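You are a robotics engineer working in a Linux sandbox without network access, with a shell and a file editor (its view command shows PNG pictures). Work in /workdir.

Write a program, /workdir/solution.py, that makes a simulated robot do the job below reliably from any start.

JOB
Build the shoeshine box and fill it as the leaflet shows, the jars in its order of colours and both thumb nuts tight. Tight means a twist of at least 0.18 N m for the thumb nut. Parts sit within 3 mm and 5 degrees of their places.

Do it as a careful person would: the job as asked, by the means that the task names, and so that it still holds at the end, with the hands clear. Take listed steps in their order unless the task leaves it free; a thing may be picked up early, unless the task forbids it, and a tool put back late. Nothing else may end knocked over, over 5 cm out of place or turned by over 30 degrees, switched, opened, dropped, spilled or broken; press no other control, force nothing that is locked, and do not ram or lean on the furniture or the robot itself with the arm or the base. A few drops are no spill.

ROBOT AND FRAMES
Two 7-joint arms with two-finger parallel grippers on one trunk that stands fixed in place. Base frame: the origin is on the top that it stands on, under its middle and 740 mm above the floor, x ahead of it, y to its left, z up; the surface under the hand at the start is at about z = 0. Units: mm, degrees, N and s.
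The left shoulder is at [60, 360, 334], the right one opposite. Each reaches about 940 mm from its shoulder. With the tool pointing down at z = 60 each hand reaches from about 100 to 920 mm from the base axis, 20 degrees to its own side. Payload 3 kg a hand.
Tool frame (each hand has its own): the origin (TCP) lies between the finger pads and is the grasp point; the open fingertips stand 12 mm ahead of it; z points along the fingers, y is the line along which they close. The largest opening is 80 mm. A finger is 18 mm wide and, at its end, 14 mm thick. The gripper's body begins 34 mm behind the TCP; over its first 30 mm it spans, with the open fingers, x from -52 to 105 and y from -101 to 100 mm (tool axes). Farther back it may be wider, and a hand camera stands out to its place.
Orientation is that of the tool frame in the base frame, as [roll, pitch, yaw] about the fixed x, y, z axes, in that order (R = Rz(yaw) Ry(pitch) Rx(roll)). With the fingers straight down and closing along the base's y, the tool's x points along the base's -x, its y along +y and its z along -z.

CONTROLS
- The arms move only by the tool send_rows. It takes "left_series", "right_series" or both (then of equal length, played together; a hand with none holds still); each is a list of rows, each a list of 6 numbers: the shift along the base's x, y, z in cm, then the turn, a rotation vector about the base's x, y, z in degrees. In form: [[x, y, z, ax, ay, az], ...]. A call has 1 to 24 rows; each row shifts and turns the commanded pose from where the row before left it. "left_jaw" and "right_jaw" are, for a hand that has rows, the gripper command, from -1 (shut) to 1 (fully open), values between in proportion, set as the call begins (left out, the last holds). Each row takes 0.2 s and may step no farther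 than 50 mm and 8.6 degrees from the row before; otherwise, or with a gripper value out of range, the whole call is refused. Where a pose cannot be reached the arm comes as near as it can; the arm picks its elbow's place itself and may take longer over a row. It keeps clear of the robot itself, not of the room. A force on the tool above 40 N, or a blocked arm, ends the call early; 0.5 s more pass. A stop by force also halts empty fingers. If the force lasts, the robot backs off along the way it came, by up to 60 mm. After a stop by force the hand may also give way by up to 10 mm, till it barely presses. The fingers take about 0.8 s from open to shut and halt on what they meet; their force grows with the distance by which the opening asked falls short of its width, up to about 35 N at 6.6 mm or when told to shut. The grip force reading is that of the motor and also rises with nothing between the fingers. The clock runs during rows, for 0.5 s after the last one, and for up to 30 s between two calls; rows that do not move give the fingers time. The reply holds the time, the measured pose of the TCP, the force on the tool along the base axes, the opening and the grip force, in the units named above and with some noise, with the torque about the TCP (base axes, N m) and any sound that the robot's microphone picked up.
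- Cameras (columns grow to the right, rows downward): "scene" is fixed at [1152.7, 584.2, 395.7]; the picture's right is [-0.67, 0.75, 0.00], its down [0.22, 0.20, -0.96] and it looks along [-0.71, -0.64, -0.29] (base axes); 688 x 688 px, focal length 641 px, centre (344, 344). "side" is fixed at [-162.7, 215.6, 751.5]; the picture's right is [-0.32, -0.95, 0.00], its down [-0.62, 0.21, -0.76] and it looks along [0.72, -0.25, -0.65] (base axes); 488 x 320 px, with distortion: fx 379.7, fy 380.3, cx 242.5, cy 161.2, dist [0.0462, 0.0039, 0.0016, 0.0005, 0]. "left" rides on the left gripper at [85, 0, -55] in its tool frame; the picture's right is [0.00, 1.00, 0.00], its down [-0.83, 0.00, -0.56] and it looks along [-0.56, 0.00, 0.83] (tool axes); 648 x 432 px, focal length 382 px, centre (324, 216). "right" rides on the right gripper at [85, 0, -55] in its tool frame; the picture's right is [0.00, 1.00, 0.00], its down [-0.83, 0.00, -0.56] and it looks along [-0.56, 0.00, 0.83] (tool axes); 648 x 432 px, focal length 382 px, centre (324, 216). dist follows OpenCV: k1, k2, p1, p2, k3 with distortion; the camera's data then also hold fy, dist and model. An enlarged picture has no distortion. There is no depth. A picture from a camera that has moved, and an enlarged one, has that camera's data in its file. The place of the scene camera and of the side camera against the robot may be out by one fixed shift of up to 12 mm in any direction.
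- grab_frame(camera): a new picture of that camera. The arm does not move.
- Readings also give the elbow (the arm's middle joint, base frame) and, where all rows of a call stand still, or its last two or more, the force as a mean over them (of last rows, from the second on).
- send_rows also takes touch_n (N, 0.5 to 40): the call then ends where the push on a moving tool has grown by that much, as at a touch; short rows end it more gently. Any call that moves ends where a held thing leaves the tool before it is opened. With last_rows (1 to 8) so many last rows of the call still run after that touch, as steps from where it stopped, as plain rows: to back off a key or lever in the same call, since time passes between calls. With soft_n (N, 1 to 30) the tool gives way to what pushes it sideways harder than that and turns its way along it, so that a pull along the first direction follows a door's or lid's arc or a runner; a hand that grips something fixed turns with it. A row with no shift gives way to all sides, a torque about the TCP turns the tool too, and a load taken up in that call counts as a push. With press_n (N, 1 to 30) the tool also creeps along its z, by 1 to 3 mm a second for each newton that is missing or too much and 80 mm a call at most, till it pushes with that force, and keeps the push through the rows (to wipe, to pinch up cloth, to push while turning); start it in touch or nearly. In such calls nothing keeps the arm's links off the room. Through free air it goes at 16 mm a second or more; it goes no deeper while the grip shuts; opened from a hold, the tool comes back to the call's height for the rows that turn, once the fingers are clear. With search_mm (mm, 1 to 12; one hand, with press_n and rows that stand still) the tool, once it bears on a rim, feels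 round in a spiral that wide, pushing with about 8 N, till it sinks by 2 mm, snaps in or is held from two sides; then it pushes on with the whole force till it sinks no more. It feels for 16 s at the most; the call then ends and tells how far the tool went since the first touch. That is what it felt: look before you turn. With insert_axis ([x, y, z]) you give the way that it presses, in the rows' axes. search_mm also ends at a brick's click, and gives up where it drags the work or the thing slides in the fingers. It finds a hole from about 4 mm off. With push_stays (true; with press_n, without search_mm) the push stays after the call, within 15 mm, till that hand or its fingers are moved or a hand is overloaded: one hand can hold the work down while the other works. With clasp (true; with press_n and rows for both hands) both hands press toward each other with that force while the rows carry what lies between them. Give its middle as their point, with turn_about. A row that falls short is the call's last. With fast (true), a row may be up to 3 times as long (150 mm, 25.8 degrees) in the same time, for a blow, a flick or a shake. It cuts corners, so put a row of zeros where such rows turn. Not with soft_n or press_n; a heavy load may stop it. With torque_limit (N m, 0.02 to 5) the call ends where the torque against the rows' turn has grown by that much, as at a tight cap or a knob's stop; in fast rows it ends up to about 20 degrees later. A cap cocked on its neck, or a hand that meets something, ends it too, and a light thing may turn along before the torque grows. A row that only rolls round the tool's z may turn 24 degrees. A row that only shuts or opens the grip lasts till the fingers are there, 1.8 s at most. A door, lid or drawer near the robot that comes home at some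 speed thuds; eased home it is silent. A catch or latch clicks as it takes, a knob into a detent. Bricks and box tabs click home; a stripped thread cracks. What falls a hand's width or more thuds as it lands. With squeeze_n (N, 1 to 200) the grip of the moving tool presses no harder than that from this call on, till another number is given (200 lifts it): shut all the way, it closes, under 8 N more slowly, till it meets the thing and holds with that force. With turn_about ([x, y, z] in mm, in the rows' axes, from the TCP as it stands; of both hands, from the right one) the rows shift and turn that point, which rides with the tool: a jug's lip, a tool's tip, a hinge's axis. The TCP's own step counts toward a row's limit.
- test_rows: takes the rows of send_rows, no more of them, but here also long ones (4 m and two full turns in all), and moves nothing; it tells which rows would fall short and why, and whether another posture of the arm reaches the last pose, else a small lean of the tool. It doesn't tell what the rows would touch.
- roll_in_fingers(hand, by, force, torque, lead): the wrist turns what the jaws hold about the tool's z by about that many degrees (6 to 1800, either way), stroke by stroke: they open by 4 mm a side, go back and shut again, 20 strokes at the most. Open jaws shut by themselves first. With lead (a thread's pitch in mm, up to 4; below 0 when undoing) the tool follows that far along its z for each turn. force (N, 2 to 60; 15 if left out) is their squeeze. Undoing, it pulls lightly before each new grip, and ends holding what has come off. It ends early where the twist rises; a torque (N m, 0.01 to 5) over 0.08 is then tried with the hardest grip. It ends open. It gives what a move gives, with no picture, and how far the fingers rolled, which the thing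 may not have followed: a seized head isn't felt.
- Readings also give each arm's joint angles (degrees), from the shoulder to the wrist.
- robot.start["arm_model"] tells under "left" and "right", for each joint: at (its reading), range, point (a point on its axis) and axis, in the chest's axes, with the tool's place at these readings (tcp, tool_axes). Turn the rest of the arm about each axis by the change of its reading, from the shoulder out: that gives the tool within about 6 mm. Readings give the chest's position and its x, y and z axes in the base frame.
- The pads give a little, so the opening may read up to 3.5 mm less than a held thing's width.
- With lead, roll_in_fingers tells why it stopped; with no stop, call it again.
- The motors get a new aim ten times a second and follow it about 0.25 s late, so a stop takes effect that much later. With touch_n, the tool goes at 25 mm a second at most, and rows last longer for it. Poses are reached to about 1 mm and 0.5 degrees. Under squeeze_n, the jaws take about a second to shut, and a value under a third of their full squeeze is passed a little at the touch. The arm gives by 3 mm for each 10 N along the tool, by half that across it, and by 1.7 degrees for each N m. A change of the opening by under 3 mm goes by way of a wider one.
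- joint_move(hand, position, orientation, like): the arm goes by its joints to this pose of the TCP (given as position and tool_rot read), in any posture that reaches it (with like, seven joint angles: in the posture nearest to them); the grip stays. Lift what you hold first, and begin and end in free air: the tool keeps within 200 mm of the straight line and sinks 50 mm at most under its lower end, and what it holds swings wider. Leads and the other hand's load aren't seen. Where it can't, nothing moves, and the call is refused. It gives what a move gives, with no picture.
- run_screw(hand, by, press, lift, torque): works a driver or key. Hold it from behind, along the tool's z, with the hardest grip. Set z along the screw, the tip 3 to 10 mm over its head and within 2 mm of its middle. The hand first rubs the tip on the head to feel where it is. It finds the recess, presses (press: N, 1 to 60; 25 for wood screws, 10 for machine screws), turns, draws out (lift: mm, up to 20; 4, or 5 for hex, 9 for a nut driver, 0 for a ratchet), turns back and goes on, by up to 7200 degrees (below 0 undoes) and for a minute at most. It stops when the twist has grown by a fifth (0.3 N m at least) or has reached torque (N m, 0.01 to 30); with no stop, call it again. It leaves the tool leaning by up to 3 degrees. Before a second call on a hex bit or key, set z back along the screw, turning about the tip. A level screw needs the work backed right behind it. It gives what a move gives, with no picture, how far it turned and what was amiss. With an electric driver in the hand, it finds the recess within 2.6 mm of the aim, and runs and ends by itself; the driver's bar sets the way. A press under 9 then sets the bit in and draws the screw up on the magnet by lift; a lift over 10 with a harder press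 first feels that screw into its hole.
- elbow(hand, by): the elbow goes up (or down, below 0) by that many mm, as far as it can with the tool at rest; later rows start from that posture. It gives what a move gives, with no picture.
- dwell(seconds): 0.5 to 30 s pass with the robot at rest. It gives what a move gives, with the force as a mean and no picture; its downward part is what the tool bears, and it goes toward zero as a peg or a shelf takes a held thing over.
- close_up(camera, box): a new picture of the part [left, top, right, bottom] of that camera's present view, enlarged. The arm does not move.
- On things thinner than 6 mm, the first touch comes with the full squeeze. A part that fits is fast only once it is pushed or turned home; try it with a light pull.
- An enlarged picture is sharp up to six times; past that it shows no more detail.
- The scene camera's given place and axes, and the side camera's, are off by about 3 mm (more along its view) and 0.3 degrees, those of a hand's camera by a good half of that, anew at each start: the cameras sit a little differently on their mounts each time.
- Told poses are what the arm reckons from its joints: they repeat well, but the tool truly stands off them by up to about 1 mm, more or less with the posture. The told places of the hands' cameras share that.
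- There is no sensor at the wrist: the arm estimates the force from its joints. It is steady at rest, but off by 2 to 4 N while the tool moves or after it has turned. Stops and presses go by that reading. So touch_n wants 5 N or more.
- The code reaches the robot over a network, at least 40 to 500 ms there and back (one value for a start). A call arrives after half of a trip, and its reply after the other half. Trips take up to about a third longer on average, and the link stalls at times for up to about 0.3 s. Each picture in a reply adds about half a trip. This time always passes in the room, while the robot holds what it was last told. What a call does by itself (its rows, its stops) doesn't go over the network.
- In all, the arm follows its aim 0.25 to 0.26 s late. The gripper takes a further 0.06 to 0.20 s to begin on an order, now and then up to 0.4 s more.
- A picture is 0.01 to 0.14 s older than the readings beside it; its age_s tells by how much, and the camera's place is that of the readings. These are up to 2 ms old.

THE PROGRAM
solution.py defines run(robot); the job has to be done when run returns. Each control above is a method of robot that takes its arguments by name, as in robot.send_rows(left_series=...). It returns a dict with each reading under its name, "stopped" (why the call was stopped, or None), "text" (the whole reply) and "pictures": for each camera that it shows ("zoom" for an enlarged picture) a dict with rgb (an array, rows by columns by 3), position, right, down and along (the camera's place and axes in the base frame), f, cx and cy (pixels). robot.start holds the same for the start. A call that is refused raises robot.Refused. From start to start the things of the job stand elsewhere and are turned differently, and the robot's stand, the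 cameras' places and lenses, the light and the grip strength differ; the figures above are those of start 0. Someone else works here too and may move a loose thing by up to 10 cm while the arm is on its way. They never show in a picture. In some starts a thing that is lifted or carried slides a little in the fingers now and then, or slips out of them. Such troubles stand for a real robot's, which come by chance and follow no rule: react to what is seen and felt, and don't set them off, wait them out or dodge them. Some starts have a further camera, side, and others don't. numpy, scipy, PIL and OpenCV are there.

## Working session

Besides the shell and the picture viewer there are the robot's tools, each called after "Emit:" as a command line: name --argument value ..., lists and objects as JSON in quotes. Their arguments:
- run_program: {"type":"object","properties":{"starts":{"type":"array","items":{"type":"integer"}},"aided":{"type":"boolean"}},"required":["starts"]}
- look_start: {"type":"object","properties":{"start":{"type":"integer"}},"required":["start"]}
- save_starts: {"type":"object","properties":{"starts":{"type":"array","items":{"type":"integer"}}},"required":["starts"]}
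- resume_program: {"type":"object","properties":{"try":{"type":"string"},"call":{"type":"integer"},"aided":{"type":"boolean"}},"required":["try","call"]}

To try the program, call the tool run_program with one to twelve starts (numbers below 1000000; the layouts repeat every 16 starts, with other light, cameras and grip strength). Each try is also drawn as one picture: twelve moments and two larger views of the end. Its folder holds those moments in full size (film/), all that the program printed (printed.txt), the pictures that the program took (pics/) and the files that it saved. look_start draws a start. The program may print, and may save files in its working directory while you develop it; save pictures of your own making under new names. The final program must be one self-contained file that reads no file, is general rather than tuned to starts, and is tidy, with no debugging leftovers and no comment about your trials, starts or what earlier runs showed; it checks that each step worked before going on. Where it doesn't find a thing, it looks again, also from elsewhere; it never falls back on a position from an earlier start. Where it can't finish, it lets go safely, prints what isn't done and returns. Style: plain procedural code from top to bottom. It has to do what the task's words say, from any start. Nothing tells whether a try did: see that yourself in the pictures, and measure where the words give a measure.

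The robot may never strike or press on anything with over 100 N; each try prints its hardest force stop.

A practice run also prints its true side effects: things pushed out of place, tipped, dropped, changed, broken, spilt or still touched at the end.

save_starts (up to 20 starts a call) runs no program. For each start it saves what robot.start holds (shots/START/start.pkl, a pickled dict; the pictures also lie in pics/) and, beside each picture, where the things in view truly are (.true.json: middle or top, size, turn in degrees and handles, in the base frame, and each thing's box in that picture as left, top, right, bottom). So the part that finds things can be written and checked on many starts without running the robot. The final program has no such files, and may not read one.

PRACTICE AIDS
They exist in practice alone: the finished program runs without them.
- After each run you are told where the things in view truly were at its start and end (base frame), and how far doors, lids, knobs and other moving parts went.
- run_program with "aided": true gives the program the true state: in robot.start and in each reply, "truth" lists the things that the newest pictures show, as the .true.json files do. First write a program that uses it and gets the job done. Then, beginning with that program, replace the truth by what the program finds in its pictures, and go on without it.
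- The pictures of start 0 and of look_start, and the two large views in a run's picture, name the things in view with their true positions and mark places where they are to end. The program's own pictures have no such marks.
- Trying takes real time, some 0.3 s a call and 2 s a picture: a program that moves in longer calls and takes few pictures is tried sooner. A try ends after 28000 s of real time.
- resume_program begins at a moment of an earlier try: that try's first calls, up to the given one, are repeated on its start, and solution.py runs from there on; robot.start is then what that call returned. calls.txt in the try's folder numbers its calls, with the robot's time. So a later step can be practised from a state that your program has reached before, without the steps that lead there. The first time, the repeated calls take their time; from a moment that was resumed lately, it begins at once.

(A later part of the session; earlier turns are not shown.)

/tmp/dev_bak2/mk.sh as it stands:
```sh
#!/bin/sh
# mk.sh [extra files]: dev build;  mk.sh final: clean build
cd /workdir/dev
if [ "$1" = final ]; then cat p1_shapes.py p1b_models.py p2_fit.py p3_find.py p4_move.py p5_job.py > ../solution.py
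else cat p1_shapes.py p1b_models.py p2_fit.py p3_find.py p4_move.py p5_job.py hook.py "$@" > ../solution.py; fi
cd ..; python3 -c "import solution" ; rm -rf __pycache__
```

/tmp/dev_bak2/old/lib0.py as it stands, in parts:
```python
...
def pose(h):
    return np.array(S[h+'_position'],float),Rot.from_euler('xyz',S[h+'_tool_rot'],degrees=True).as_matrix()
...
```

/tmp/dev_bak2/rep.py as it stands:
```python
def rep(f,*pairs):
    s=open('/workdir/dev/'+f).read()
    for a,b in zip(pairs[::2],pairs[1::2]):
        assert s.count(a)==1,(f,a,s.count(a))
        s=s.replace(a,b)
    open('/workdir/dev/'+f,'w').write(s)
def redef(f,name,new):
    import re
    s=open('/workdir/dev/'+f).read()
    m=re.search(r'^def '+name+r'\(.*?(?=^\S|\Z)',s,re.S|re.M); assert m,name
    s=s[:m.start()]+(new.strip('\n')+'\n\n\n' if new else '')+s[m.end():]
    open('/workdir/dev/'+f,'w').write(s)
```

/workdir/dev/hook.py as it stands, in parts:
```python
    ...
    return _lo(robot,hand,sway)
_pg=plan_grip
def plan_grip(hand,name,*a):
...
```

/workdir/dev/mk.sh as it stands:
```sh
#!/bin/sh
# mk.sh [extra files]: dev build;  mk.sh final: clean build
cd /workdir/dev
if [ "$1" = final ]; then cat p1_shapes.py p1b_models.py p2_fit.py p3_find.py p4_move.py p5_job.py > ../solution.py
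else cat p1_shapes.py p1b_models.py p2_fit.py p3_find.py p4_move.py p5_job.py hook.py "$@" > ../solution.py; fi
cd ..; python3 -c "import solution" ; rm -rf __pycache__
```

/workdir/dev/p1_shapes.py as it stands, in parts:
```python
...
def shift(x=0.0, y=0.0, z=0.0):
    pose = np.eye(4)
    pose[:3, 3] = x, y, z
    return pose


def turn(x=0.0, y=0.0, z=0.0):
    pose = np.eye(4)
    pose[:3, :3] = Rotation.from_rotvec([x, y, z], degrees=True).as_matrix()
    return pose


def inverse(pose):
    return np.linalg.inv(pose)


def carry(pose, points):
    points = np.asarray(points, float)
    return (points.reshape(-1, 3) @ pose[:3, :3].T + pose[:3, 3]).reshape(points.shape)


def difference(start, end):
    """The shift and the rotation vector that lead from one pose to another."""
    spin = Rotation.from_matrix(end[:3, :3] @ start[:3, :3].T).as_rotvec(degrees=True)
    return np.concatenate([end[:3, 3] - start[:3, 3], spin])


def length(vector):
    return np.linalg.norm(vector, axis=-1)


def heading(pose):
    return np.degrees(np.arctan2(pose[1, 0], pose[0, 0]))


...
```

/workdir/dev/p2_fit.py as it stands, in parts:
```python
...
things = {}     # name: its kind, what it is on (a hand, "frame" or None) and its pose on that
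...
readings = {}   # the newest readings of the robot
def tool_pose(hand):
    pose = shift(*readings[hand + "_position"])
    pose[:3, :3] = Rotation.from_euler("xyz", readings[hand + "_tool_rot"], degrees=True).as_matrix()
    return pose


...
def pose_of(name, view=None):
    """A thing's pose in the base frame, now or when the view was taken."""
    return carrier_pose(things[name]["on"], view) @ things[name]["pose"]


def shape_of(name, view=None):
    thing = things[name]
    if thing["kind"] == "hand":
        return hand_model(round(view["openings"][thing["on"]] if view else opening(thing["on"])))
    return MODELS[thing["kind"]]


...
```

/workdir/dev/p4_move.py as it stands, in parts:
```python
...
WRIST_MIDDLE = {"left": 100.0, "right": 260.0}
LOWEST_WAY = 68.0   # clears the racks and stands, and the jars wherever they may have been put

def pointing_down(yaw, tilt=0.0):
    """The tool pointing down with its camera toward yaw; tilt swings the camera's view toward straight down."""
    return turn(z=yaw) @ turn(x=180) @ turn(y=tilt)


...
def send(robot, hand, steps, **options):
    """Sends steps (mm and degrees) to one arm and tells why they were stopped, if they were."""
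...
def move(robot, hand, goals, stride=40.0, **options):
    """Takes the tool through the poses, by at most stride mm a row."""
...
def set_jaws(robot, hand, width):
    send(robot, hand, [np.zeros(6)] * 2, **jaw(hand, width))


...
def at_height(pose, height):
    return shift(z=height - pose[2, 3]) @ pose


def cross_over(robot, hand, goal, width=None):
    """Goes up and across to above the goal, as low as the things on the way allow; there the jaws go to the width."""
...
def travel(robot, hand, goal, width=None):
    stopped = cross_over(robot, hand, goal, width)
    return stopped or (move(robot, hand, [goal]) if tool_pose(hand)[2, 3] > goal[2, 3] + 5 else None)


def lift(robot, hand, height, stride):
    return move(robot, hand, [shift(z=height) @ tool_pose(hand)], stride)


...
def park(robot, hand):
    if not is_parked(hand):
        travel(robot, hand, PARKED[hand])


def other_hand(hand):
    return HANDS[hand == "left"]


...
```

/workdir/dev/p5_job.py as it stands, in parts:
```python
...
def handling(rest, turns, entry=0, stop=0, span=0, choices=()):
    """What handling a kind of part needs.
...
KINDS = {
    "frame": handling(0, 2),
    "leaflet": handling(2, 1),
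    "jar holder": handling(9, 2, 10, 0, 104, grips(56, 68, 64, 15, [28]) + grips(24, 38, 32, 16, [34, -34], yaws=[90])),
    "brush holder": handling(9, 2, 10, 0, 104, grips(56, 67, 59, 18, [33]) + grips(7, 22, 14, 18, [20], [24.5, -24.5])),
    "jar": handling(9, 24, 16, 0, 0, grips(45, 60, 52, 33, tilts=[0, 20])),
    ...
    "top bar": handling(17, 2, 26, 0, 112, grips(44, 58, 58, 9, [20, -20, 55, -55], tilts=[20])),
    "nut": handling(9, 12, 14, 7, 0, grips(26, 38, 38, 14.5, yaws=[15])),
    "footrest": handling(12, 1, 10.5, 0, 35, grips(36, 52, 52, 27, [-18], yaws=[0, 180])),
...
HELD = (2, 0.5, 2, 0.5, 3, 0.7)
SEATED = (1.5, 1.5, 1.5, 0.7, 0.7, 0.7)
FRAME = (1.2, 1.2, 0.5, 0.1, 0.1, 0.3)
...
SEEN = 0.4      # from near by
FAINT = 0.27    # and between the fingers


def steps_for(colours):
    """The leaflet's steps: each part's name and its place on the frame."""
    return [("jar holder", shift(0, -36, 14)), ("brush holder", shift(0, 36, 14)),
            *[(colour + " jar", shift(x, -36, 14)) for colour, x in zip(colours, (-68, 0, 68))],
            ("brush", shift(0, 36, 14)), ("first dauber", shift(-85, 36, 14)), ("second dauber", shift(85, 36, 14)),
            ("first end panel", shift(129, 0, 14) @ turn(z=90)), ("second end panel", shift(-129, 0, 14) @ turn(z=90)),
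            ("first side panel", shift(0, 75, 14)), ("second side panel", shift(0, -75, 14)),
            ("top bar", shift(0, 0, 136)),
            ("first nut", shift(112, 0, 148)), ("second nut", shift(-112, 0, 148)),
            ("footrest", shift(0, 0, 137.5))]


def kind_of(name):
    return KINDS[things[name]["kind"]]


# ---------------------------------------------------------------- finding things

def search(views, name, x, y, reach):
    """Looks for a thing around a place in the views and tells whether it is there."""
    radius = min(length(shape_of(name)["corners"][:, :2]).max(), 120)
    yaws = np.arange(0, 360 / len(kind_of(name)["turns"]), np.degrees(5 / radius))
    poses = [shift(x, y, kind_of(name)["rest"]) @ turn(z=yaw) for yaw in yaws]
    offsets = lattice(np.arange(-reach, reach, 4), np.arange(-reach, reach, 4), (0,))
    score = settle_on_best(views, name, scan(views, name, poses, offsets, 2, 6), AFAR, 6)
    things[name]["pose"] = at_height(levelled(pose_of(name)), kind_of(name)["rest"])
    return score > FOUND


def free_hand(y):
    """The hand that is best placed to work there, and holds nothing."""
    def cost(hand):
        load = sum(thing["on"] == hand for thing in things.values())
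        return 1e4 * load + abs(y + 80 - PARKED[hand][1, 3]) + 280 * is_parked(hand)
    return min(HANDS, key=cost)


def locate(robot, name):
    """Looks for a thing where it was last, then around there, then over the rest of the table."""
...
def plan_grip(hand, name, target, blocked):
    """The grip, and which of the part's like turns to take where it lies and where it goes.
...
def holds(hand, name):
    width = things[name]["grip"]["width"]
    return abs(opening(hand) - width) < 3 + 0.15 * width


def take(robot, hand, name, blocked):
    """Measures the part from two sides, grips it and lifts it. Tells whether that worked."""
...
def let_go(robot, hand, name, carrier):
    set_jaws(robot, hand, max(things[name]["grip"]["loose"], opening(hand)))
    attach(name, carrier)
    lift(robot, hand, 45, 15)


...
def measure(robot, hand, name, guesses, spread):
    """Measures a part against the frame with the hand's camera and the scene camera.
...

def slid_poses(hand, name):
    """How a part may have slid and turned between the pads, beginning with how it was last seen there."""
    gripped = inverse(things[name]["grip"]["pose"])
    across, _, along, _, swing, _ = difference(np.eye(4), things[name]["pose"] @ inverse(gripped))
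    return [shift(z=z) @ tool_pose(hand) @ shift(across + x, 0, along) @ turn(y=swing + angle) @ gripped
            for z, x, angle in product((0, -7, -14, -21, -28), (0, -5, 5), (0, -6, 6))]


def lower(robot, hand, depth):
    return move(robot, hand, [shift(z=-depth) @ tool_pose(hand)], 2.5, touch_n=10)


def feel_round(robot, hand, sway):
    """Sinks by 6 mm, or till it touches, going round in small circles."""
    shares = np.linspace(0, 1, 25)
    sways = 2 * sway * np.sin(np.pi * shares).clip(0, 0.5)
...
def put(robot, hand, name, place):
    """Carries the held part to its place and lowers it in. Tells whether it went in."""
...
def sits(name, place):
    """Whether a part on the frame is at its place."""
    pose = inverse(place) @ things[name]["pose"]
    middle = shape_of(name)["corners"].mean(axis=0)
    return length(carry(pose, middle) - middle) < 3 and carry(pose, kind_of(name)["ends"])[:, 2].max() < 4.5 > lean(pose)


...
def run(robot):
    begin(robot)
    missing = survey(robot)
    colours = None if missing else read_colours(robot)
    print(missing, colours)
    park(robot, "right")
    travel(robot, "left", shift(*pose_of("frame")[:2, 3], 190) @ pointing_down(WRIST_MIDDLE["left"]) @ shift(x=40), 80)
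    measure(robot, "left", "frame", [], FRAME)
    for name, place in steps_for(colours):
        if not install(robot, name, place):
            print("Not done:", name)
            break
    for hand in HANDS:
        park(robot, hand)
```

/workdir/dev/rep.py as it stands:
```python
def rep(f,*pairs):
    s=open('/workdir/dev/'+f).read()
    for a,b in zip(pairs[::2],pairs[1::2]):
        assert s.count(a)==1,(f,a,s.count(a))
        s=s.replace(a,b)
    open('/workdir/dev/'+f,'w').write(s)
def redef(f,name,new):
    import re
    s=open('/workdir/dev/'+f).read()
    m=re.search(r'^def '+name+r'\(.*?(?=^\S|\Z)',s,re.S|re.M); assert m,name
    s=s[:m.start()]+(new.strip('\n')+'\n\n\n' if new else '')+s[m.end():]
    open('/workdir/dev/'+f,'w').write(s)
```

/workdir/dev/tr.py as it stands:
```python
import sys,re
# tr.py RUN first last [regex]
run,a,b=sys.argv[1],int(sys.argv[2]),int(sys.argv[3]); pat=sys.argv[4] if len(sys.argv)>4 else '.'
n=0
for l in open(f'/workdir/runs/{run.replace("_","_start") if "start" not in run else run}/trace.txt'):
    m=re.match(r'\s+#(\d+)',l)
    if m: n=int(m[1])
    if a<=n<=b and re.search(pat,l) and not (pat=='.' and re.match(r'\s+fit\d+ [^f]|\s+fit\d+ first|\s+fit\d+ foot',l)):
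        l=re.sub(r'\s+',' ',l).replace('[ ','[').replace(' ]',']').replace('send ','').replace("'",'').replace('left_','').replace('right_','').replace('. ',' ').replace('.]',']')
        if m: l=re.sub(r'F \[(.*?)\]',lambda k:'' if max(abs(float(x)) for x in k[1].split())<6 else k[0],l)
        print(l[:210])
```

Emit:
resume_program --try "017_start43" --call 456 --aided true

```text
start 43: the program ran to its end; ended at 1405 s after 170 calls; force stops 0; side effects: none; picture: runs/023_start43/film.png
truly, at the start (base frame, mm): shine box frame middle [482.0, -84.0, 81.0], turned 89.0 degrees; side panel middle [500.0, -403.0, 34.0], turned 90.0 degrees; end panel middle [412.0, -403.0, 70.0], turned 90.0 degrees; dauber middle [377.0, 272.0, 61.0], turned -90.0 degrees; side panel middle [456.0, -403.0, 34.0], turned 90.0 degrees; end panel middle [368.0, -403.0, 70.0], turned 90.0 degrees; dauber middle [378.0, 327.0, 61.0], turned -90.0 degrees; jar holder middle [629.0, 215.0, 17.0], turned 90.0 degrees; brush holder middle [543.0, 216.0, 17.0], turned 90.0 degrees; black shoe cream jar middle [460.0, 216.0, 33.0], turned -90.0 degrees; red shoe cream jar middle [461.0, 301.0, 33.0], turned -90.0 degrees; blue shoe cream jar middle [459.0, 131.0, 33.0], turned -90.0 degrees; buffing brush middle [377.0, 157.0, 29.0], turned 90.0 degrees; top bar middle [560.0, -403.0, 23.0], turned 90.0 degrees; footrest middle [637.0, -448.0, 28.0], turned 90.0 degrees; thumb nut middle [637.0, -341.0, 16.0], turned -90.0 degrees
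truly, at the end (base frame, mm): shine box frame middle [484.0, -85.0, 81.0], turned 89.0 degrees; side panel middle [558.0, -87.0, 39.0], turned 89.0 degrees; end panel middle [487.0, 45.0, 75.0], turned -1.0 degrees; dauber middle [450.0, 2.0, 66.0], turned -137.0 degrees; side panel middle [409.0, -83.0, 39.0], turned 89.0 degrees; end panel middle [481.0, -214.0, 75.0], turned -1.0 degrees; dauber middle [446.0, -169.0, 66.0], turned 164.0 degrees; jar holder middle [520.0, -86.0, 22.0], turned 89.0 degrees; brush holder middle [448.0, -83.0, 22.0], turned 89.0 degrees; black shoe cream jar middle [517.0, -154.0, 38.0], turned -105.0 degrees; red shoe cream jar middle [520.0, -87.0, 38.0], turned -31.0 degrees; blue shoe cream jar middle [522.0, -18.0, 38.0], turned -62.0 degrees; buffing brush middle [448.0, -84.0, 34.0], turned 88.0 degrees; top bar middle [483.0, -85.0, 142.0], turned 89.0 degrees; footrest middle [637.0, -448.0, 28.0], turned 90.0 degrees; thumb nut middle [481.0, -197.0, 155.0], turned -167.0 degrees
last: []
```

```bash
cd /workdir/dev; cat ../runs/023_start43/trace.txt | cut -c1-200 | sed -E 's/\.0([,)])/\1/g; s/, 81//; s/[][(),]//g; s/\. / /g; s/ +/ /g' | head -60
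```

```text
89 -95 155 481.9 -196.1 164.4
-0.02 25.8 25.8 89 -105 155 162.1
-0.02 25.8 25.8 89 -116 155 162.0
0.09 25.8 25.8 89 -125 155 162.0
0.09 25.8 25.8 89 -135 155 161.9
0.29 25.8 25.8 89 -145 155 161.8
0.28 25.8 25.9 89 -152 155 161.8
0.14 25.9 25.7 89 -152 155 161.7
0.39 25.6 25.4 89 -153 155 161.7
0.39 25.4 25.4 89 -160 155 161.6
0.33 25.4 25.9 89 -162 155 162.5
0.11 25.9 25.7 89 -162 155 162.4
0.4 25.7 25.4 89 -162 155 162.6
0.32 25.4 25.9 89 -163 155 162.2
0.1 25.9 25.7 89 -163 155 162.2
0.29 25.7 25.4 89 -163 155 162.2
0.27 25.4 25.9 89 -163 155 161.9
0.07 25.9 25.8 89 -164 155 161.9
0.32 25.8 25.4 89 -164 155 161.8
0.41 25.4 25.8 89 -164 155 161.9
0.09 25.8 25.8 89 -164 155 161.8
0.28 25.8 25.4 89 -164 155 161.8
0.33 25.4 25.8 89 -165 155 161.8
0.15 25.8 25.9 89 -165 155 161.9
0.15 25.8 25.4 89 -165 155 161.9
0.33 25.4 25.8 89 -165 155 161.8
0.2 25.8 25.9 89 -166 155 161.8
0.12 25.9 25.4 89 -166 155 161.8
0.33 25.4 25.7 89 -166 155 161.8
0.2 25.7 25.9 89 -166 155 161.8
0.18 25.9 25.4 89 -166 155 161.8
0.42 25.4 25.6 89 -167 155 162.1
0.19 25.7 25.9 89 -167 155 162.0
0.02 25.9 25.4 89 -167 155 162.0
```

```bash
cd /workdir/dev; cat > /tmp/e2.py <<'EOF'
import sys; sys.path.insert(0,'/workdir/dev')
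from rep import *
redef('p5_job.py','tighten','')
redef('p5_job.py','slid_poses','''
def slid_poses(hand, name):
    """How a part may have slid and turned between the pads, beginning with how it was last seen there."""
    gripped = inverse(things[name]["grip"]["pose"])
    across, _, along, _, swing, _ = difference(np.eye(4), things[name]["pose"] @ inverse(gripped))
    poses = [shift(z=z) @ tool_pose(hand) @ shift(across + x, 0, along) @ turn(y=swing + angle) @ gripped
             for z, x, angle in product((0, -6, -12, -18, -24), (0, -5, 5), (0, -6, 6))]
    return [pose for pose in poses if pose is poses[0] or pinched(hand, name, pose) > 0]


def pinched(hand, name, pose):
    """How far the fingertips reach past the nearest point of a part at this pose."""
    points = carry(inverse(tool_pose(hand)) @ pose, shape_of(name)["skin"])
    return FINGERTIP - points[np.abs(points[:, 0]) < 10, 2].min(initial=FINGERTIP)
''')
redef('p5_job.py','install','''
def inspect(robot, hand, name, place):
    """Looks at a part from two sides. Returns whether it sits at its place, and whether it was seen at all."""
    for aside in (45, -90):
        cross_over(robot, hand, tool_pose(hand) @ shift(y=aside))
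        seen = (measure(robot, hand, name, [pose_of("frame") @ place, pose_of(name)], SEATED) or 0) > SEEN
        if seen and sits(name, place):
            return True, True
    return False, seen


def install(robot, name, place):
    """Brings a part to its place, over again if it is gone, slips or sits badly. Tells whether it is there."""
    blocked = []
    for _ in range(5):
        hand = free_hand(pose_of(name)[1, 3])
        park(robot, other_hand(hand))
        grip, here, there = plan_grip(hand, name, pose_of("frame") @ place, blocked)
        things[name].update(grip=grip, pose=things[name]["pose"] @ here)
        seen = False
        if take(robot, hand, name, blocked):
            if put(robot, hand, name, place @ there):
                let_go(robot, hand, name, "frame")
                done, seen = inspect(robot, hand, name, place @ there)
                if done:
                    return True
            elif holds(hand, name):
                return False
        if not seen and not locate(robot, name):
            return False
    return False


# ---------------------------------------------------------------- tightening a nut

def stroke(robot, hand, angle):
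    """Grips the nut, turns it on and lets go. Returns the greatest twist felt over the width of one flat.

    The arm's reading has an offset, so it is taken against the reading with the fingers open.
    """
    set_jaws(robot, hand, 0)
    moments = []
    for part in (angle - 20, 10, 10):
        axis, rows = tool_pose(hand)[:3, 2], 3 + part // 24
        send(robot, hand, [np.concatenate([axis * PITCH / 360, axis]) * part / rows] * rows)
        moments.append(readings[hand + "_moment"][2])
    set_jaws(robot, hand, 36)
    return max(moments) - readings[hand + "_moment"][2]


def tighten(robot, name, place):
    """Runs a nut down from the start of its thread. Tells whether it is down and resists in three strokes running."""
    hand = free_hand(pose_of(name)[1, 3])
    yaw = WRIST_MIDDLE[hand] + 60 + (heading(pose_of(name)) + 15 - WRIST_MIDDLE[hand]) % 30
    start = at_height(shift(*pose_of(name)[:2, 3]), (pose_of("frame") @ place)[2, 3] + 14.5) @ pointing_down(yaw)
    travel(robot, hand, shift(z=20) @ start, 36)
    turned, firm = 0, 0
    while firm < 3 and turned < 2 * 360 * THREAD / PITCH:
        move(robot, hand, [shift(z=-min(turned * PITCH / 360, THREAD)) @ start], 5)
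        angle = 30 if firm else 150
        firm = firm + 1 if stroke(robot, hand, angle) > TIGHT else 0
        turned += angle
    lift(robot, hand, 45, 15)
    spin = turn(z=heading(inverse(pose_of("frame")) @ start) + 15)
    return inspect(robot, hand, name, shift(z=-THREAD) @ place @ spin)[0] and firm == 3
''')
rep('p5_job.py','handling(9, 12, 14, 7, 0,','handling(9, 12, 6.5, 0, 0,','shift(112, 0, 148)), ("second nut", shift(-112, 0, 148))','shift(112, 0, 148 + THREAD)), ("second nut", shift(-112, 0, 148 + THREAD))',
'''FAINT = 0.27    # and between the fingers
''','''FAINT = 0.27    # and between the fingers
THREAD = 7.5    # how far a nut runs down its rod
PITCH = 1.0
TIGHT = 0.22    # N m, with a margin over what the job asks
''',
'''        if not install(robot, name, place):
''','''        if not install(robot, name, place) or (things[name]["kind"] == "nut" and not tighten(robot, name, place)):
''')
rep('p4_move.py','LOWEST_WAY =','FINGERTIP = 12.0\nLOWEST_WAY =')
rep('hook.py',"_pg=plan_grip","""_st=stroke; TW=[]
def stroke(robot,hand,angle):
    r=_st(robot,hand,angle); print('  > twist',angle,round(r,2)); return r
_pg=plan_grip""")
EOF
python3 /tmp/e2.py; cat > x_short.py <<'EOF'
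def tighten(robot,name,place): return True
EOF
./mk.sh; python3 tr.py 017_48 364 402 'touch|best|sits|take|put' | cut -c1-140
```

```text
 best229 first side panel on right L=0.61 d[-0.3 0.6 -0.9 -0.1 -0.2 -0.4] at [429 -92 133] lean 0 
 best233 first side panel on right L=0.60 d[1.1 -0.7 -0.7 0.2 0 0.5] at [428 -93 74] lean 1 
 #371 638s r7 {touch_n: 10} [428.9 -146.8 109] [179.6 -19.9 -90.5]  w 5.6 E-290 stopped in row 5 (right hand) touch 
 best237 first side panel on right L=0.62 d[-0.2 -0.1 0.7 -0.2 0.1 -0.1] at [429 -91 68] lean 0 
 best241 first side panel on right L=0.60 d[0 -0 -0.3 0 0.1 0] at [429 -93 74] lean 0 
 #380 655s r24 {touch_n: 10} [427.6 -148.8 106.8] [179.9 -19.5 -90.7]  w 5.6 E-291 
 #381 657s r6 {touch_n: 10} [427.8 -148.6 99.6] [179.9 -19.5 -90.7]  w 5.6 E-288 
 best245 first side panel on right L=0.57 d[-0.8 -0.2 2.7 -0.3 2.7 -0.1] at [429 -91 61] lean 3 
 best249 first side panel on right L=0.61 d[-0.5 -0.2 0.5 -0.2 0.2 0] at [429 -92 74] lean 0 
 #389 674s r24 {touch_n: 10} [427.7 -147.4 106.5] [179.9 -22.6 -90.8]  w 5.6 E-286 
 #390 676s r5 {touch_n: 10} [427.8 -148.3 100.2] [179.9 -22.6 -90.8]  w 5.6 E-284 
 best253 first side panel on right L=0.63 d[-2.2 -0.1 5.3 -0.3 2.8 -0.1] at [429 -90 65] lean 3 
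 best257 first side panel on right L=0.62 d[0.1 -0.1 -1.7 0.1 0.3 0.1] at [428 -93 74] lean 0 
 #399 693s r24 {touch_n: 10} [427.5 -148 106.1] [179.6 -26.1 -90.6]  w 5.6 E-281 
 #400 695s r5 {touch_n: 10} [427.5 -148.2 100.2] [179.9 -26 -90.6]  w 5.6 E-279 
 best261 first side panel on right L=0.59 d[-0.3 -0.3 0.6 -0 0 0.3] at [428 -92 60] lean 0 
```

```bash
cd /workdir/dev; cat > /tmp/e3.py <<'EOF'
import sys; sys.path.insert(0,'/workdir/dev')
from rep import *
rep('p5_job.py','''    spin = turn(z=heading(inverse(pose_of("frame")) @ start) + 15)
''','',' @ place @ spin)[0]',' @ place)[0]','''    for aside in (45, -90):
''','''    spread = (*SEATED, np.degrees(1.5 / radius_of(name)))
    for aside in (45, -90):
''','pose_of(name)], SEATED) or 0)','pose_of(name)], spread) or 0)','SEATED = (1.5, 1.5, 1.5, 0.7, 0.7, 0.7)','SEATED = (1.5, 1.5, 1.5, 0.7, 0.7)',
'''    radius = min(length(shape_of(name)["corners"][:, :2]).max(), 120)
    yaws = np.arange(0, 360 / len(kind_of(name)["turns"]), np.degrees(5 / radius))''','''    yaws = np.arange(0, 360 / len(kind_of(name)["turns"]), np.degrees(5 / radius_of(name)))''',
'''def kind_of(name):
    return KINDS[things[name]["kind"]]
''','''def kind_of(name):
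    return KINDS[things[name]["kind"]]


def radius_of(name):
    return min(length(shape_of(name)["corners"][:, :2]).max(), 120)
''')
EOF
python3 /tmp/e3.py; ./mk.sh; for f in ../runs/01[4-7]_*/trace.txt; do grep -H -B4 'left the tool' $f | grep -E '#[0-9]+ ' | tail -3 | sed -E 's/.*runs.//; s/.trace.txt//; s/ +/ /g; s/F \[[^]]*\]//; s/\(the read.*//' | cut -c1-170; done
```

```text
014_start19- #139 240s send l15 {'touch_n': 10} [469.6 133.9 47.6] [179.8 -19.8 72.8]  w 60.4
014_start19- #141 242s send l2 {'left_jaw': -1.0} [469.6 134.1 47.6] [179.7 -19.8 72.9]  w 45.4
014_start19: #142 244s send l6 [468.9 133.9 77.2] [179.7 -19.8 72.8]  w 0.0 stopped in row 6 (left hand): the held thing left the tool; the commanded pose is now the meas
014_start20- #324 599s send r2 {'right_jaw': -1.0} [ 367.1 -420.1 127.4] [-179.9 0.2 -90.4]  w 5.6
014_start20- #325 601s send r6 [ 366.8 -420.2 157.6] [180. 0.1 -90.4]  w 5.6
014_start20: #326 603s send r20 [ 366.5 -419.8 294.4] [-179.9 0.1 -90.4]  w 0.0 stopped in row 8 (right hand): the held thing left the tool; the commanded pose is now the
014_start26- #74 149s send l6 [548.3 240.8 55.9] [-179.7 0.3 88.2]  w 55.4
014_start26: #75 152s send l16 [546.6 236.8 207.6] [-179.8 0.3 88.2]  w 0.0 stopped in row 8 (left hand): the held thing left the tool; the commanded pose is now the meas
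014_start26: #94 191s send l16 [459.3 -56.3 140.3] [-180. 2. 90.3]  w 0.0 stopped in row 9 (left hand): the held thing left the tool; the commanded pose is now the measur
016_start32- #375 655s send r1 [ 576.8 -144.6 131.4] [-178.5 -2.1 -90.2]  w 4.9 E-304
016_start32- #376 656s send r1 [ 577. -145.1 132.5] [-178.7 -2.4 -90.6]  w 4.9 E-304
016_start32: #377 659s send r24 {'touch_n': 10} [ 577.5 -144.5 125.8] [-178.7 -2.5 -89.9]  w 0.0 E-303 stopped in row 13 (right hand): the held thing left the tool; the c
017_start45: #65 120s send l17 [535.2 -64.8 53. ] [-179.8 -0.2 90. ]  w 0.0 E222 stopped in row 17 (left hand): the held thing left the tool; the commanded pose is now th
017_start48- #188 311s send l2 {'left_jaw': -1.0} [368.6 163. 42.4] [-167.7 -14.6 86.5]  w 42.1 E331
017_start48- #189 313s send l6 [368.2 162.9 71.3] [-167.6 -14.6 86.5]  w 40.8 E329
017_start48: #190 315s send l14 [368.8 160.9 162.5] [-167.7 -14.8 86.4]  w 0.0 E306 stopped in row 7 (left hand): the held thing left the tool; the commanded pose is now 
```

Emit:
run_program --starts '[49,50,51,52,53,54]'

```text
start 49: the program ran to its end; ended at 1286 s after 751 calls; force stops 0; side effects: none; picture: runs/024_start49/film.png
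truly, at the start (base frame, mm): shine box frame middle [480.0, -88.0, 81.0], turned 89.0 degrees; side panel middle [500.0, -403.0, 34.0], turned 90.0 degrees; end panel middle [412.0, -403.0, 70.0], turned 90.0 degrees; dauber middle [361.0, 272.0, 61.0], turned -88.0 degrees; side panel middle [456.0, -403.0, 34.0], turned 90.0 degrees; end panel middle [368.0, -403.0, 70.0], turned 90.0 degrees; dauber middle [359.0, 327.0, 61.0], turned -88.0 degrees; jar holder middle [615.0, 226.0, 17.0], turned 92.0 degrees; brush holder middle [529.0, 223.0, 17.0], turned 92.0 degrees; black shoe cream jar middle [446.0, 220.0, 33.0], turned -88.0 degrees; red shoe cream jar middle [443.0, 305.0, 33.0], turned -88.0 degrees; blue shoe cream jar middle [449.0, 135.0, 33.0], turned -88.0 degrees; buffing brush middle [365.0, 158.0, 29.0], turned 92.0 degrees; top bar middle [560.0, -403.0, 23.0], turned 90.0 degrees; footrest middle [637.0, -448.0, 28.0], turned 90.0 degrees; thumb nut middle [637.0, -341.0, 16.0], turned -90.0 degrees
truly, at the end (base frame, mm): shine box frame middle [482.0, -87.0, 81.0], turned 88.0 degrees; side panel middle [556.0, -89.0, 39.0], turned 88.0 degrees; end panel middle [487.0, 42.0, 75.0], turned -2.0 degrees; dauber middle [449.0, -1.0, 66.0], turned -135.0 degrees; side panel middle [407.0, -84.0, 39.0], turned 88.0 degrees; end panel middle [477.0, -216.0, 75.0], turned -2.0 degrees; dauber middle [443.0, -171.0, 66.0], turned 163.0 degrees; jar holder middle [518.0, -88.0, 22.0], turned 88.0 degrees; brush holder middle [446.0, -86.0, 22.0], turned 88.0 degrees; black shoe cream jar middle [514.0, -155.0, 38.0], turned -101.0 degrees; red shoe cream jar middle [518.0, -88.0, 38.0], turned -31.0 degrees; blue shoe cream jar middle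 [521.0, -20.0, 38.0], turned -103.0 degrees; buffing brush middle [447.0, -85.0, 34.0], turned 88.0 degrees; top bar middle [482.0, -87.0, 142.0], turned 88.0 degrees; footrest middle [482.0, -87.0, 153.0], turned 87.0 degrees; thumb nut middle [478.0, -199.0, 155.0], turned -129.0 degrees
last: ['footrest'] #89 LOST; #89 put(brush holder); #97 locate(brush holder); #304 sway end; #312 sway end; #361 slid first side panel; #419 slid top bar

start 50: the program ran to its end; ended at 1525 s after 690 calls; force stops 0; side effects: none; picture: runs/024_start50/film.png
truly, at the start (base frame, mm): shine box frame middle [500.0, -93.0, 81.0], turned 90.0 degrees; side panel middle [500.0, -403.0, 34.0], turned 90.0 degrees; end panel middle [412.0, -403.0, 70.0], turned 90.0 degrees; dauber middle [389.0, 262.0, 61.0], turned -86.0 degrees; side panel middle [456.0, -403.0, 34.0], turned 90.0 degrees; end panel middle [368.0, -403.0, 70.0], turned 90.0 degrees; dauber middle [385.0, 316.0, 61.0], turned -86.0 degrees; jar holder middle [644.0, 225.0, 17.0], turned 94.0 degrees; brush holder middle [559.0, 219.0, 17.0], turned 94.0 degrees; black shoe cream jar middle [476.0, 213.0, 33.0], turned -86.0 degrees; red shoe cream jar middle [470.0, 298.0, 33.0], turned -86.0 degrees; blue shoe cream jar middle [482.0, 128.0, 33.0], turned -86.0 degrees; buffing brush middle [397.0, 147.0, 29.0], turned 94.0 degrees; top bar middle [560.0, -403.0, 23.0], turned 90.0 degrees; footrest middle [637.0, -448.0, 28.0], turned 90.0 degrees; thumb nut middle [637.0, -341.0, 16.0], turned -90.0 degrees
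truly, at the end (base frame, mm): shine box frame middle [502.0, -93.0, 81.0], turned 89.0 degrees; side panel middle [577.0, -93.0, 39.0], turned 89.0 degrees; end panel middle [503.0, 36.0, 75.0], turned -1.0 degrees; dauber middle [467.0, -7.0, 66.0], turned -131.0 degrees; side panel middle [427.0, -92.0, 39.0], turned 89.0 degrees; end panel middle [501.0, -221.0, 75.0], turned -1.0 degrees; dauber middle [465.0, -177.0, 66.0], turned 168.0 degrees; jar holder middle [537.0, -93.0, 22.0], turned 89.0 degrees; brush holder middle [466.0, -92.0, 22.0], turned 89.0 degrees; black shoe cream jar middle [536.0, -161.0, 38.0], turned -98.0 degrees; red shoe cream jar middle [538.0, -93.0, 38.0], turned -38.0 degrees; blue shoe cream jar middle [538.0, -25.0, 38.0], turned -83.0 degrees; buffing brush middle [467.0, -92.0, 34.0], turned 89.0 degrees; top bar middle [502.0, -92.0, 142.0], turned 89.0 degrees; footrest middle [502.0, -92.0, 153.0], turned 89.0 degrees; thumb nut middle [503.0, 19.0, 155.0], turned -159.0 degrees
last: ['footrest'] #384 sway top; #390 sway top; #393 sway top

start 51: the program ran to its end; ended at 1522 s after 826 calls; force stops 0; side effects: none; picture: runs/024_start51/film.png
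truly, at the start (base frame, mm): shine box frame middle [474.0, -86.0, 81.0], turned 85.0 degrees; side panel middle [500.0, -403.0, 34.0], turned 90.0 degrees; end panel middle [412.0, -403.0, 70.0], turned 90.0 degrees; dauber middle [385.0, 272.0, 61.0], turned -90.0 degrees; side panel middle [456.0, -403.0, 34.0], turned 90.0 degrees; end panel middle [368.0, -403.0, 70.0], turned 90.0 degrees; dauber middle [385.0, 327.0, 61.0], turned -90.0 degrees; jar holder middle [637.0, 217.0, 17.0], turned 90.0 degrees; brush holder middle [551.0, 217.0, 17.0], turned 90.0 degrees; black shoe cream jar middle [468.0, 217.0, 33.0], turned -90.0 degrees; red shoe cream jar middle [468.0, 302.0, 33.0], turned -90.0 degrees; blue shoe cream jar middle [468.0, 132.0, 33.0], turned -90.0 degrees; buffing brush middle [385.0, 157.0, 29.0], turned 90.0 degrees; top bar middle [560.0, -403.0, 23.0], turned 90.0 degrees; footrest middle [637.0, -448.0, 28.0], turned 90.0 degrees; thumb nut middle [637.0, -341.0, 16.0], turned -90.0 degrees
truly, at the end (base frame, mm): shine box frame middle [476.0, -86.0, 81.0], turned 84.0 degrees; side panel middle [550.0, -94.0, 39.0], turned 84.0 degrees; end panel middle [489.0, 42.0, 75.0], turned -6.0 degrees; dauber middle [449.0, 1.0, 66.0], turned -141.0 degrees; side panel middle [401.0, -79.0, 39.0], turned 84.0 degrees; end panel middle [463.0, -215.0, 75.0], turned -6.0 degrees; dauber middle [432.0, -167.0, 66.0], turned 160.0 degrees; jar holder middle [512.0, -90.0, 22.0], turned 84.0 degrees; brush holder middle [440.0, -83.0, 22.0], turned 84.0 degrees; black shoe cream jar middle [506.0, -157.0, 38.0], turned -108.0 degrees; red shoe cream jar middle [512.0, -90.0, 38.0], turned -34.0 degrees; blue shoe cream jar middle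 [519.0, -22.0, 38.0], turned -81.0 degrees; buffing brush middle [441.0, -82.0, 34.0], turned 84.0 degrees; top bar middle [476.0, -86.0, 142.0], turned 84.0 degrees; footrest middle [476.0, -86.0, 153.0], turned 85.0 degrees; thumb nut middle [487.0, 25.0, 155.0], turned -156.0 degrees
last: ['footrest'] #260 take(first end panel); #268 locate(first end panel); #375 slid second side panel; #383 sway sid; #415 sway top; #417 sway top; #423 sits(top bar)[ 0.1 0.2 9.5 -0.2 0.1 -0. ]; #426 sits(top bar)[-0.1 0.1 9.5 -0.3 0.1 -0.2]; #451 sway top; #486 sway fir; #495 sway fir; #655 sway sec; #664 sway sec

start 52: the program ran to its end; ended at 1765 s after 865 calls; force stops 1, the hardest at 40 N; side effects: none; picture: runs/024_start52/film.png
truly, at the start (base frame, mm): shine box frame middle [478.0, -88.0, 81.0], turned 90.0 degrees; side panel middle [500.0, -403.0, 34.0], turned 90.0 degrees; end panel middle [412.0, -403.0, 70.0], turned 90.0 degrees; dauber middle [385.0, 272.0, 61.0], turned -90.0 degrees; side panel middle [456.0, -403.0, 34.0], turned 90.0 degrees; end panel middle [368.0, -403.0, 70.0], turned 90.0 degrees; dauber middle [385.0, 327.0, 61.0], turned -90.0 degrees; jar holder middle [637.0, 217.0, 17.0], turned 90.0 degrees; brush holder middle [551.0, 217.0, 17.0], turned 90.0 degrees; black shoe cream jar middle [468.0, 217.0, 33.0], turned -90.0 degrees; red shoe cream jar middle [468.0, 302.0, 33.0], turned -90.0 degrees; blue shoe cream jar middle [468.0, 132.0, 33.0], turned -90.0 degrees; buffing brush middle [385.0, 157.0, 29.0], turned 90.0 degrees; top bar middle [560.0, -403.0, 23.0], turned 90.0 degrees; footrest middle [637.0, -448.0, 28.0], turned 90.0 degrees; thumb nut middle [637.0, -341.0, 16.0], turned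 -90.0 degrees
truly, at the end (base frame, mm): shine box frame middle [480.0, -87.0, 81.0], turned 87.0 degrees; side panel middle [555.0, -91.0, 39.0], turned 87.0 degrees; end panel middle [487.0, 42.0, 75.0], turned -3.0 degrees; dauber middle [448.0, -1.0, 66.0], turned -135.0 degrees; side panel middle [405.0, -85.0, 39.0], turned 87.0 degrees; end panel middle [474.0, -216.0, 75.0], turned -3.0 degrees; dauber middle [441.0, -169.0, 66.0], turned 164.0 degrees; jar holder middle [516.0, -89.0, 22.0], turned 87.0 degrees; brush holder middle [445.0, -85.0, 22.0], turned 87.0 degrees; black shoe cream jar middle [513.0, -156.0, 38.0], turned -103.0 degrees; red shoe cream jar middle [515.0, -88.0, 38.0], turned -31.0 degrees; blue shoe cream jar middle [518.0, -21.0, 38.0], turned -60.0 degrees; buffing brush middle [446.0, -84.0, 34.0], turned 88.0 degrees; top bar middle [480.0, -88.0, 142.0], turned 87.0 degrees; footrest middle [480.0, -87.0, 153.0], turned 87.0 degrees; thumb nut middle [486.0, 25.0, 155.0], turned -151.0 degrees
last: ['footrest'] #82 take(brush holder); #90 locate(brush holder); #100 LOST; #100 put(brush holder); #109 locate(brush holder); #418 sway top; #855 sway foo

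start 53: the program ran to its end; ended at 1320 s after 725 calls; force stops 0; side effects: none; picture: runs/024_start53/film.png
truly, at the start (base frame, mm): shine box frame middle [500.0, -93.0, 81.0], turned 90.0 degrees; side panel middle [500.0, -403.0, 34.0], turned 90.0 degrees; end panel middle [412.0, -403.0, 70.0], turned 90.0 degrees; dauber middle [385.0, 272.0, 61.0], turned -90.0 degrees; side panel middle [456.0, -403.0, 34.0], turned 90.0 degrees; end panel middle [368.0, -403.0, 70.0], turned 90.0 degrees; dauber middle [385.0, 327.0, 61.0], turned -90.0 degrees; jar holder middle [637.0, 217.0, 17.0], turned 90.0 degrees; brush holder middle [551.0, 217.0, 17.0], turned 90.0 degrees; black shoe cream jar middle [468.0, 217.0, 33.0], turned -90.0 degrees; red shoe cream jar middle [468.0, 302.0, 33.0], turned -90.0 degrees; blue shoe cream jar middle [468.0, 132.0, 33.0], turned -90.0 degrees; buffing brush middle [385.0, 157.0, 29.0], turned 90.0 degrees; top bar middle [560.0, -403.0, 23.0], turned 90.0 degrees; footrest middle [637.0, -448.0, 28.0], turned 90.0 degrees; thumb nut middle [637.0, -341.0, 16.0], turned -90.0 degrees
truly, at the end (base frame, mm): shine box frame middle [500.0, -92.0, 81.0], turned 90.0 degrees; side panel middle [575.0, -92.0, 39.0], turned 90.0 degrees; end panel middle [502.0, 37.0, 75.0], turned 0.0 degrees; dauber middle [466.0, -6.0, 66.0], turned -135.0 degrees; side panel middle [425.0, -90.0, 39.0], turned 89.0 degrees; end panel middle [499.0, -220.0, 75.0], turned 0.0 degrees; dauber middle [464.0, -175.0, 66.0], turned 164.0 degrees; jar holder middle [536.0, -91.0, 22.0], turned 90.0 degrees; brush holder middle [465.0, -91.0, 22.0], turned 89.0 degrees; black shoe cream jar middle [535.0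, -159.0, 38.0], turned -102.0 degrees; red shoe cream jar middle [536.0, -92.0, 38.0], turned -30.0 degrees; blue shoe cream jar middle [536.0, -24.0, 38.0], turned -102.0 degrees; buffing brush middle [464.0, -90.0, 34.0], turned 89.0 degrees; top bar middle [500.0, -91.0, 142.0], turned 90.0 degrees; footrest middle [500.0, -91.0, 153.0], turned 89.0 degrees; thumb nut middle [500.0, -204.0, 155.0], turned -130.0 degrees
last: ['footrest'] #113 LOST; #113 put(black jar); #121 locate(black jar); #294 sway end; #302 sway end; #310 sway end; #318 sway end

start 54: the program ran to its end; ended at 1297 s after 711 calls; force stops 0; side effects: none; picture: runs/024_start54/film.png
truly, at the start (base frame, mm): shine box frame middle [500.0, -93.0, 81.0], turned 90.0 degrees; side panel middle [500.0, -403.0, 34.0], turned 90.0 degrees; end panel middle [412.0, -403.0, 70.0], turned 90.0 degrees; dauber middle [379.0, 269.0, 61.0], turned -91.0 degrees; side panel middle [456.0, -403.0, 34.0], turned 90.0 degrees; end panel middle [368.0, -403.0, 70.0], turned 90.0 degrees; dauber middle [380.0, 324.0, 61.0], turned -91.0 degrees; jar holder middle [631.0, 212.0, 17.0], turned 89.0 degrees; brush holder middle [545.0, 213.0, 17.0], turned 89.0 degrees; black shoe cream jar middle [462.0, 214.0, 33.0], turned -91.0 degrees; red shoe cream jar middle [463.0, 299.0, 33.0], turned -91.0 degrees; blue shoe cream jar middle [461.0, 129.0, 33.0], turned -91.0 degrees; buffing brush middle [378.0, 154.0, 29.0], turned 89.0 degrees; top bar middle [560.0, -403.0, 23.0], turned 90.0 degrees; footrest middle [637.0, -448.0, 28.0], turned 90.0 degrees; thumb nut middle [637.0, -341.0, 16.0], turned -90.0 degrees
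truly, at the end (base frame, mm): shine box frame middle [499.0, -92.0, 81.0], turned 90.0 degrees; side panel middle [574.0, -92.0, 39.0], turned 90.0 degrees; end panel middle [500.0, 37.0, 75.0], turned 0.0 degrees; dauber middle [462.0, -176.0, 66.0], turned 163.0 degrees; side panel middle [424.0, -91.0, 39.0], turned 90.0 degrees; end panel middle [498.0, -221.0, 75.0], turned 0.0 degrees; dauber middle [464.0, -6.0, 66.0], turned -136.0 degrees; jar holder middle [535.0, -92.0, 22.0], turned 90.0 degrees; brush holder middle [463.0, -91.0, 22.0], turned 90.0 degrees; black shoe cream jar middle [534.0, -160.0, 38.0], turned -103.0 degrees; red shoe cream jar middle [535.0, -92.0, 38.0], turned -29.0 degrees; blue shoe cream jar middle [535.0, -24.0, 38.0], turned -90.0 degrees; buffing brush middle [464.0, -91.0, 34.0], turned 90.0 degrees; top bar middle [499.0, -92.0, 142.0], turned 89.0 degrees; footrest middle [499.0, -92.0, 153.0], turned 89.0 degrees; thumb nut middle [498.0, -204.0, 155.0], turned -124.0 degrees
last: ['footrest']
```

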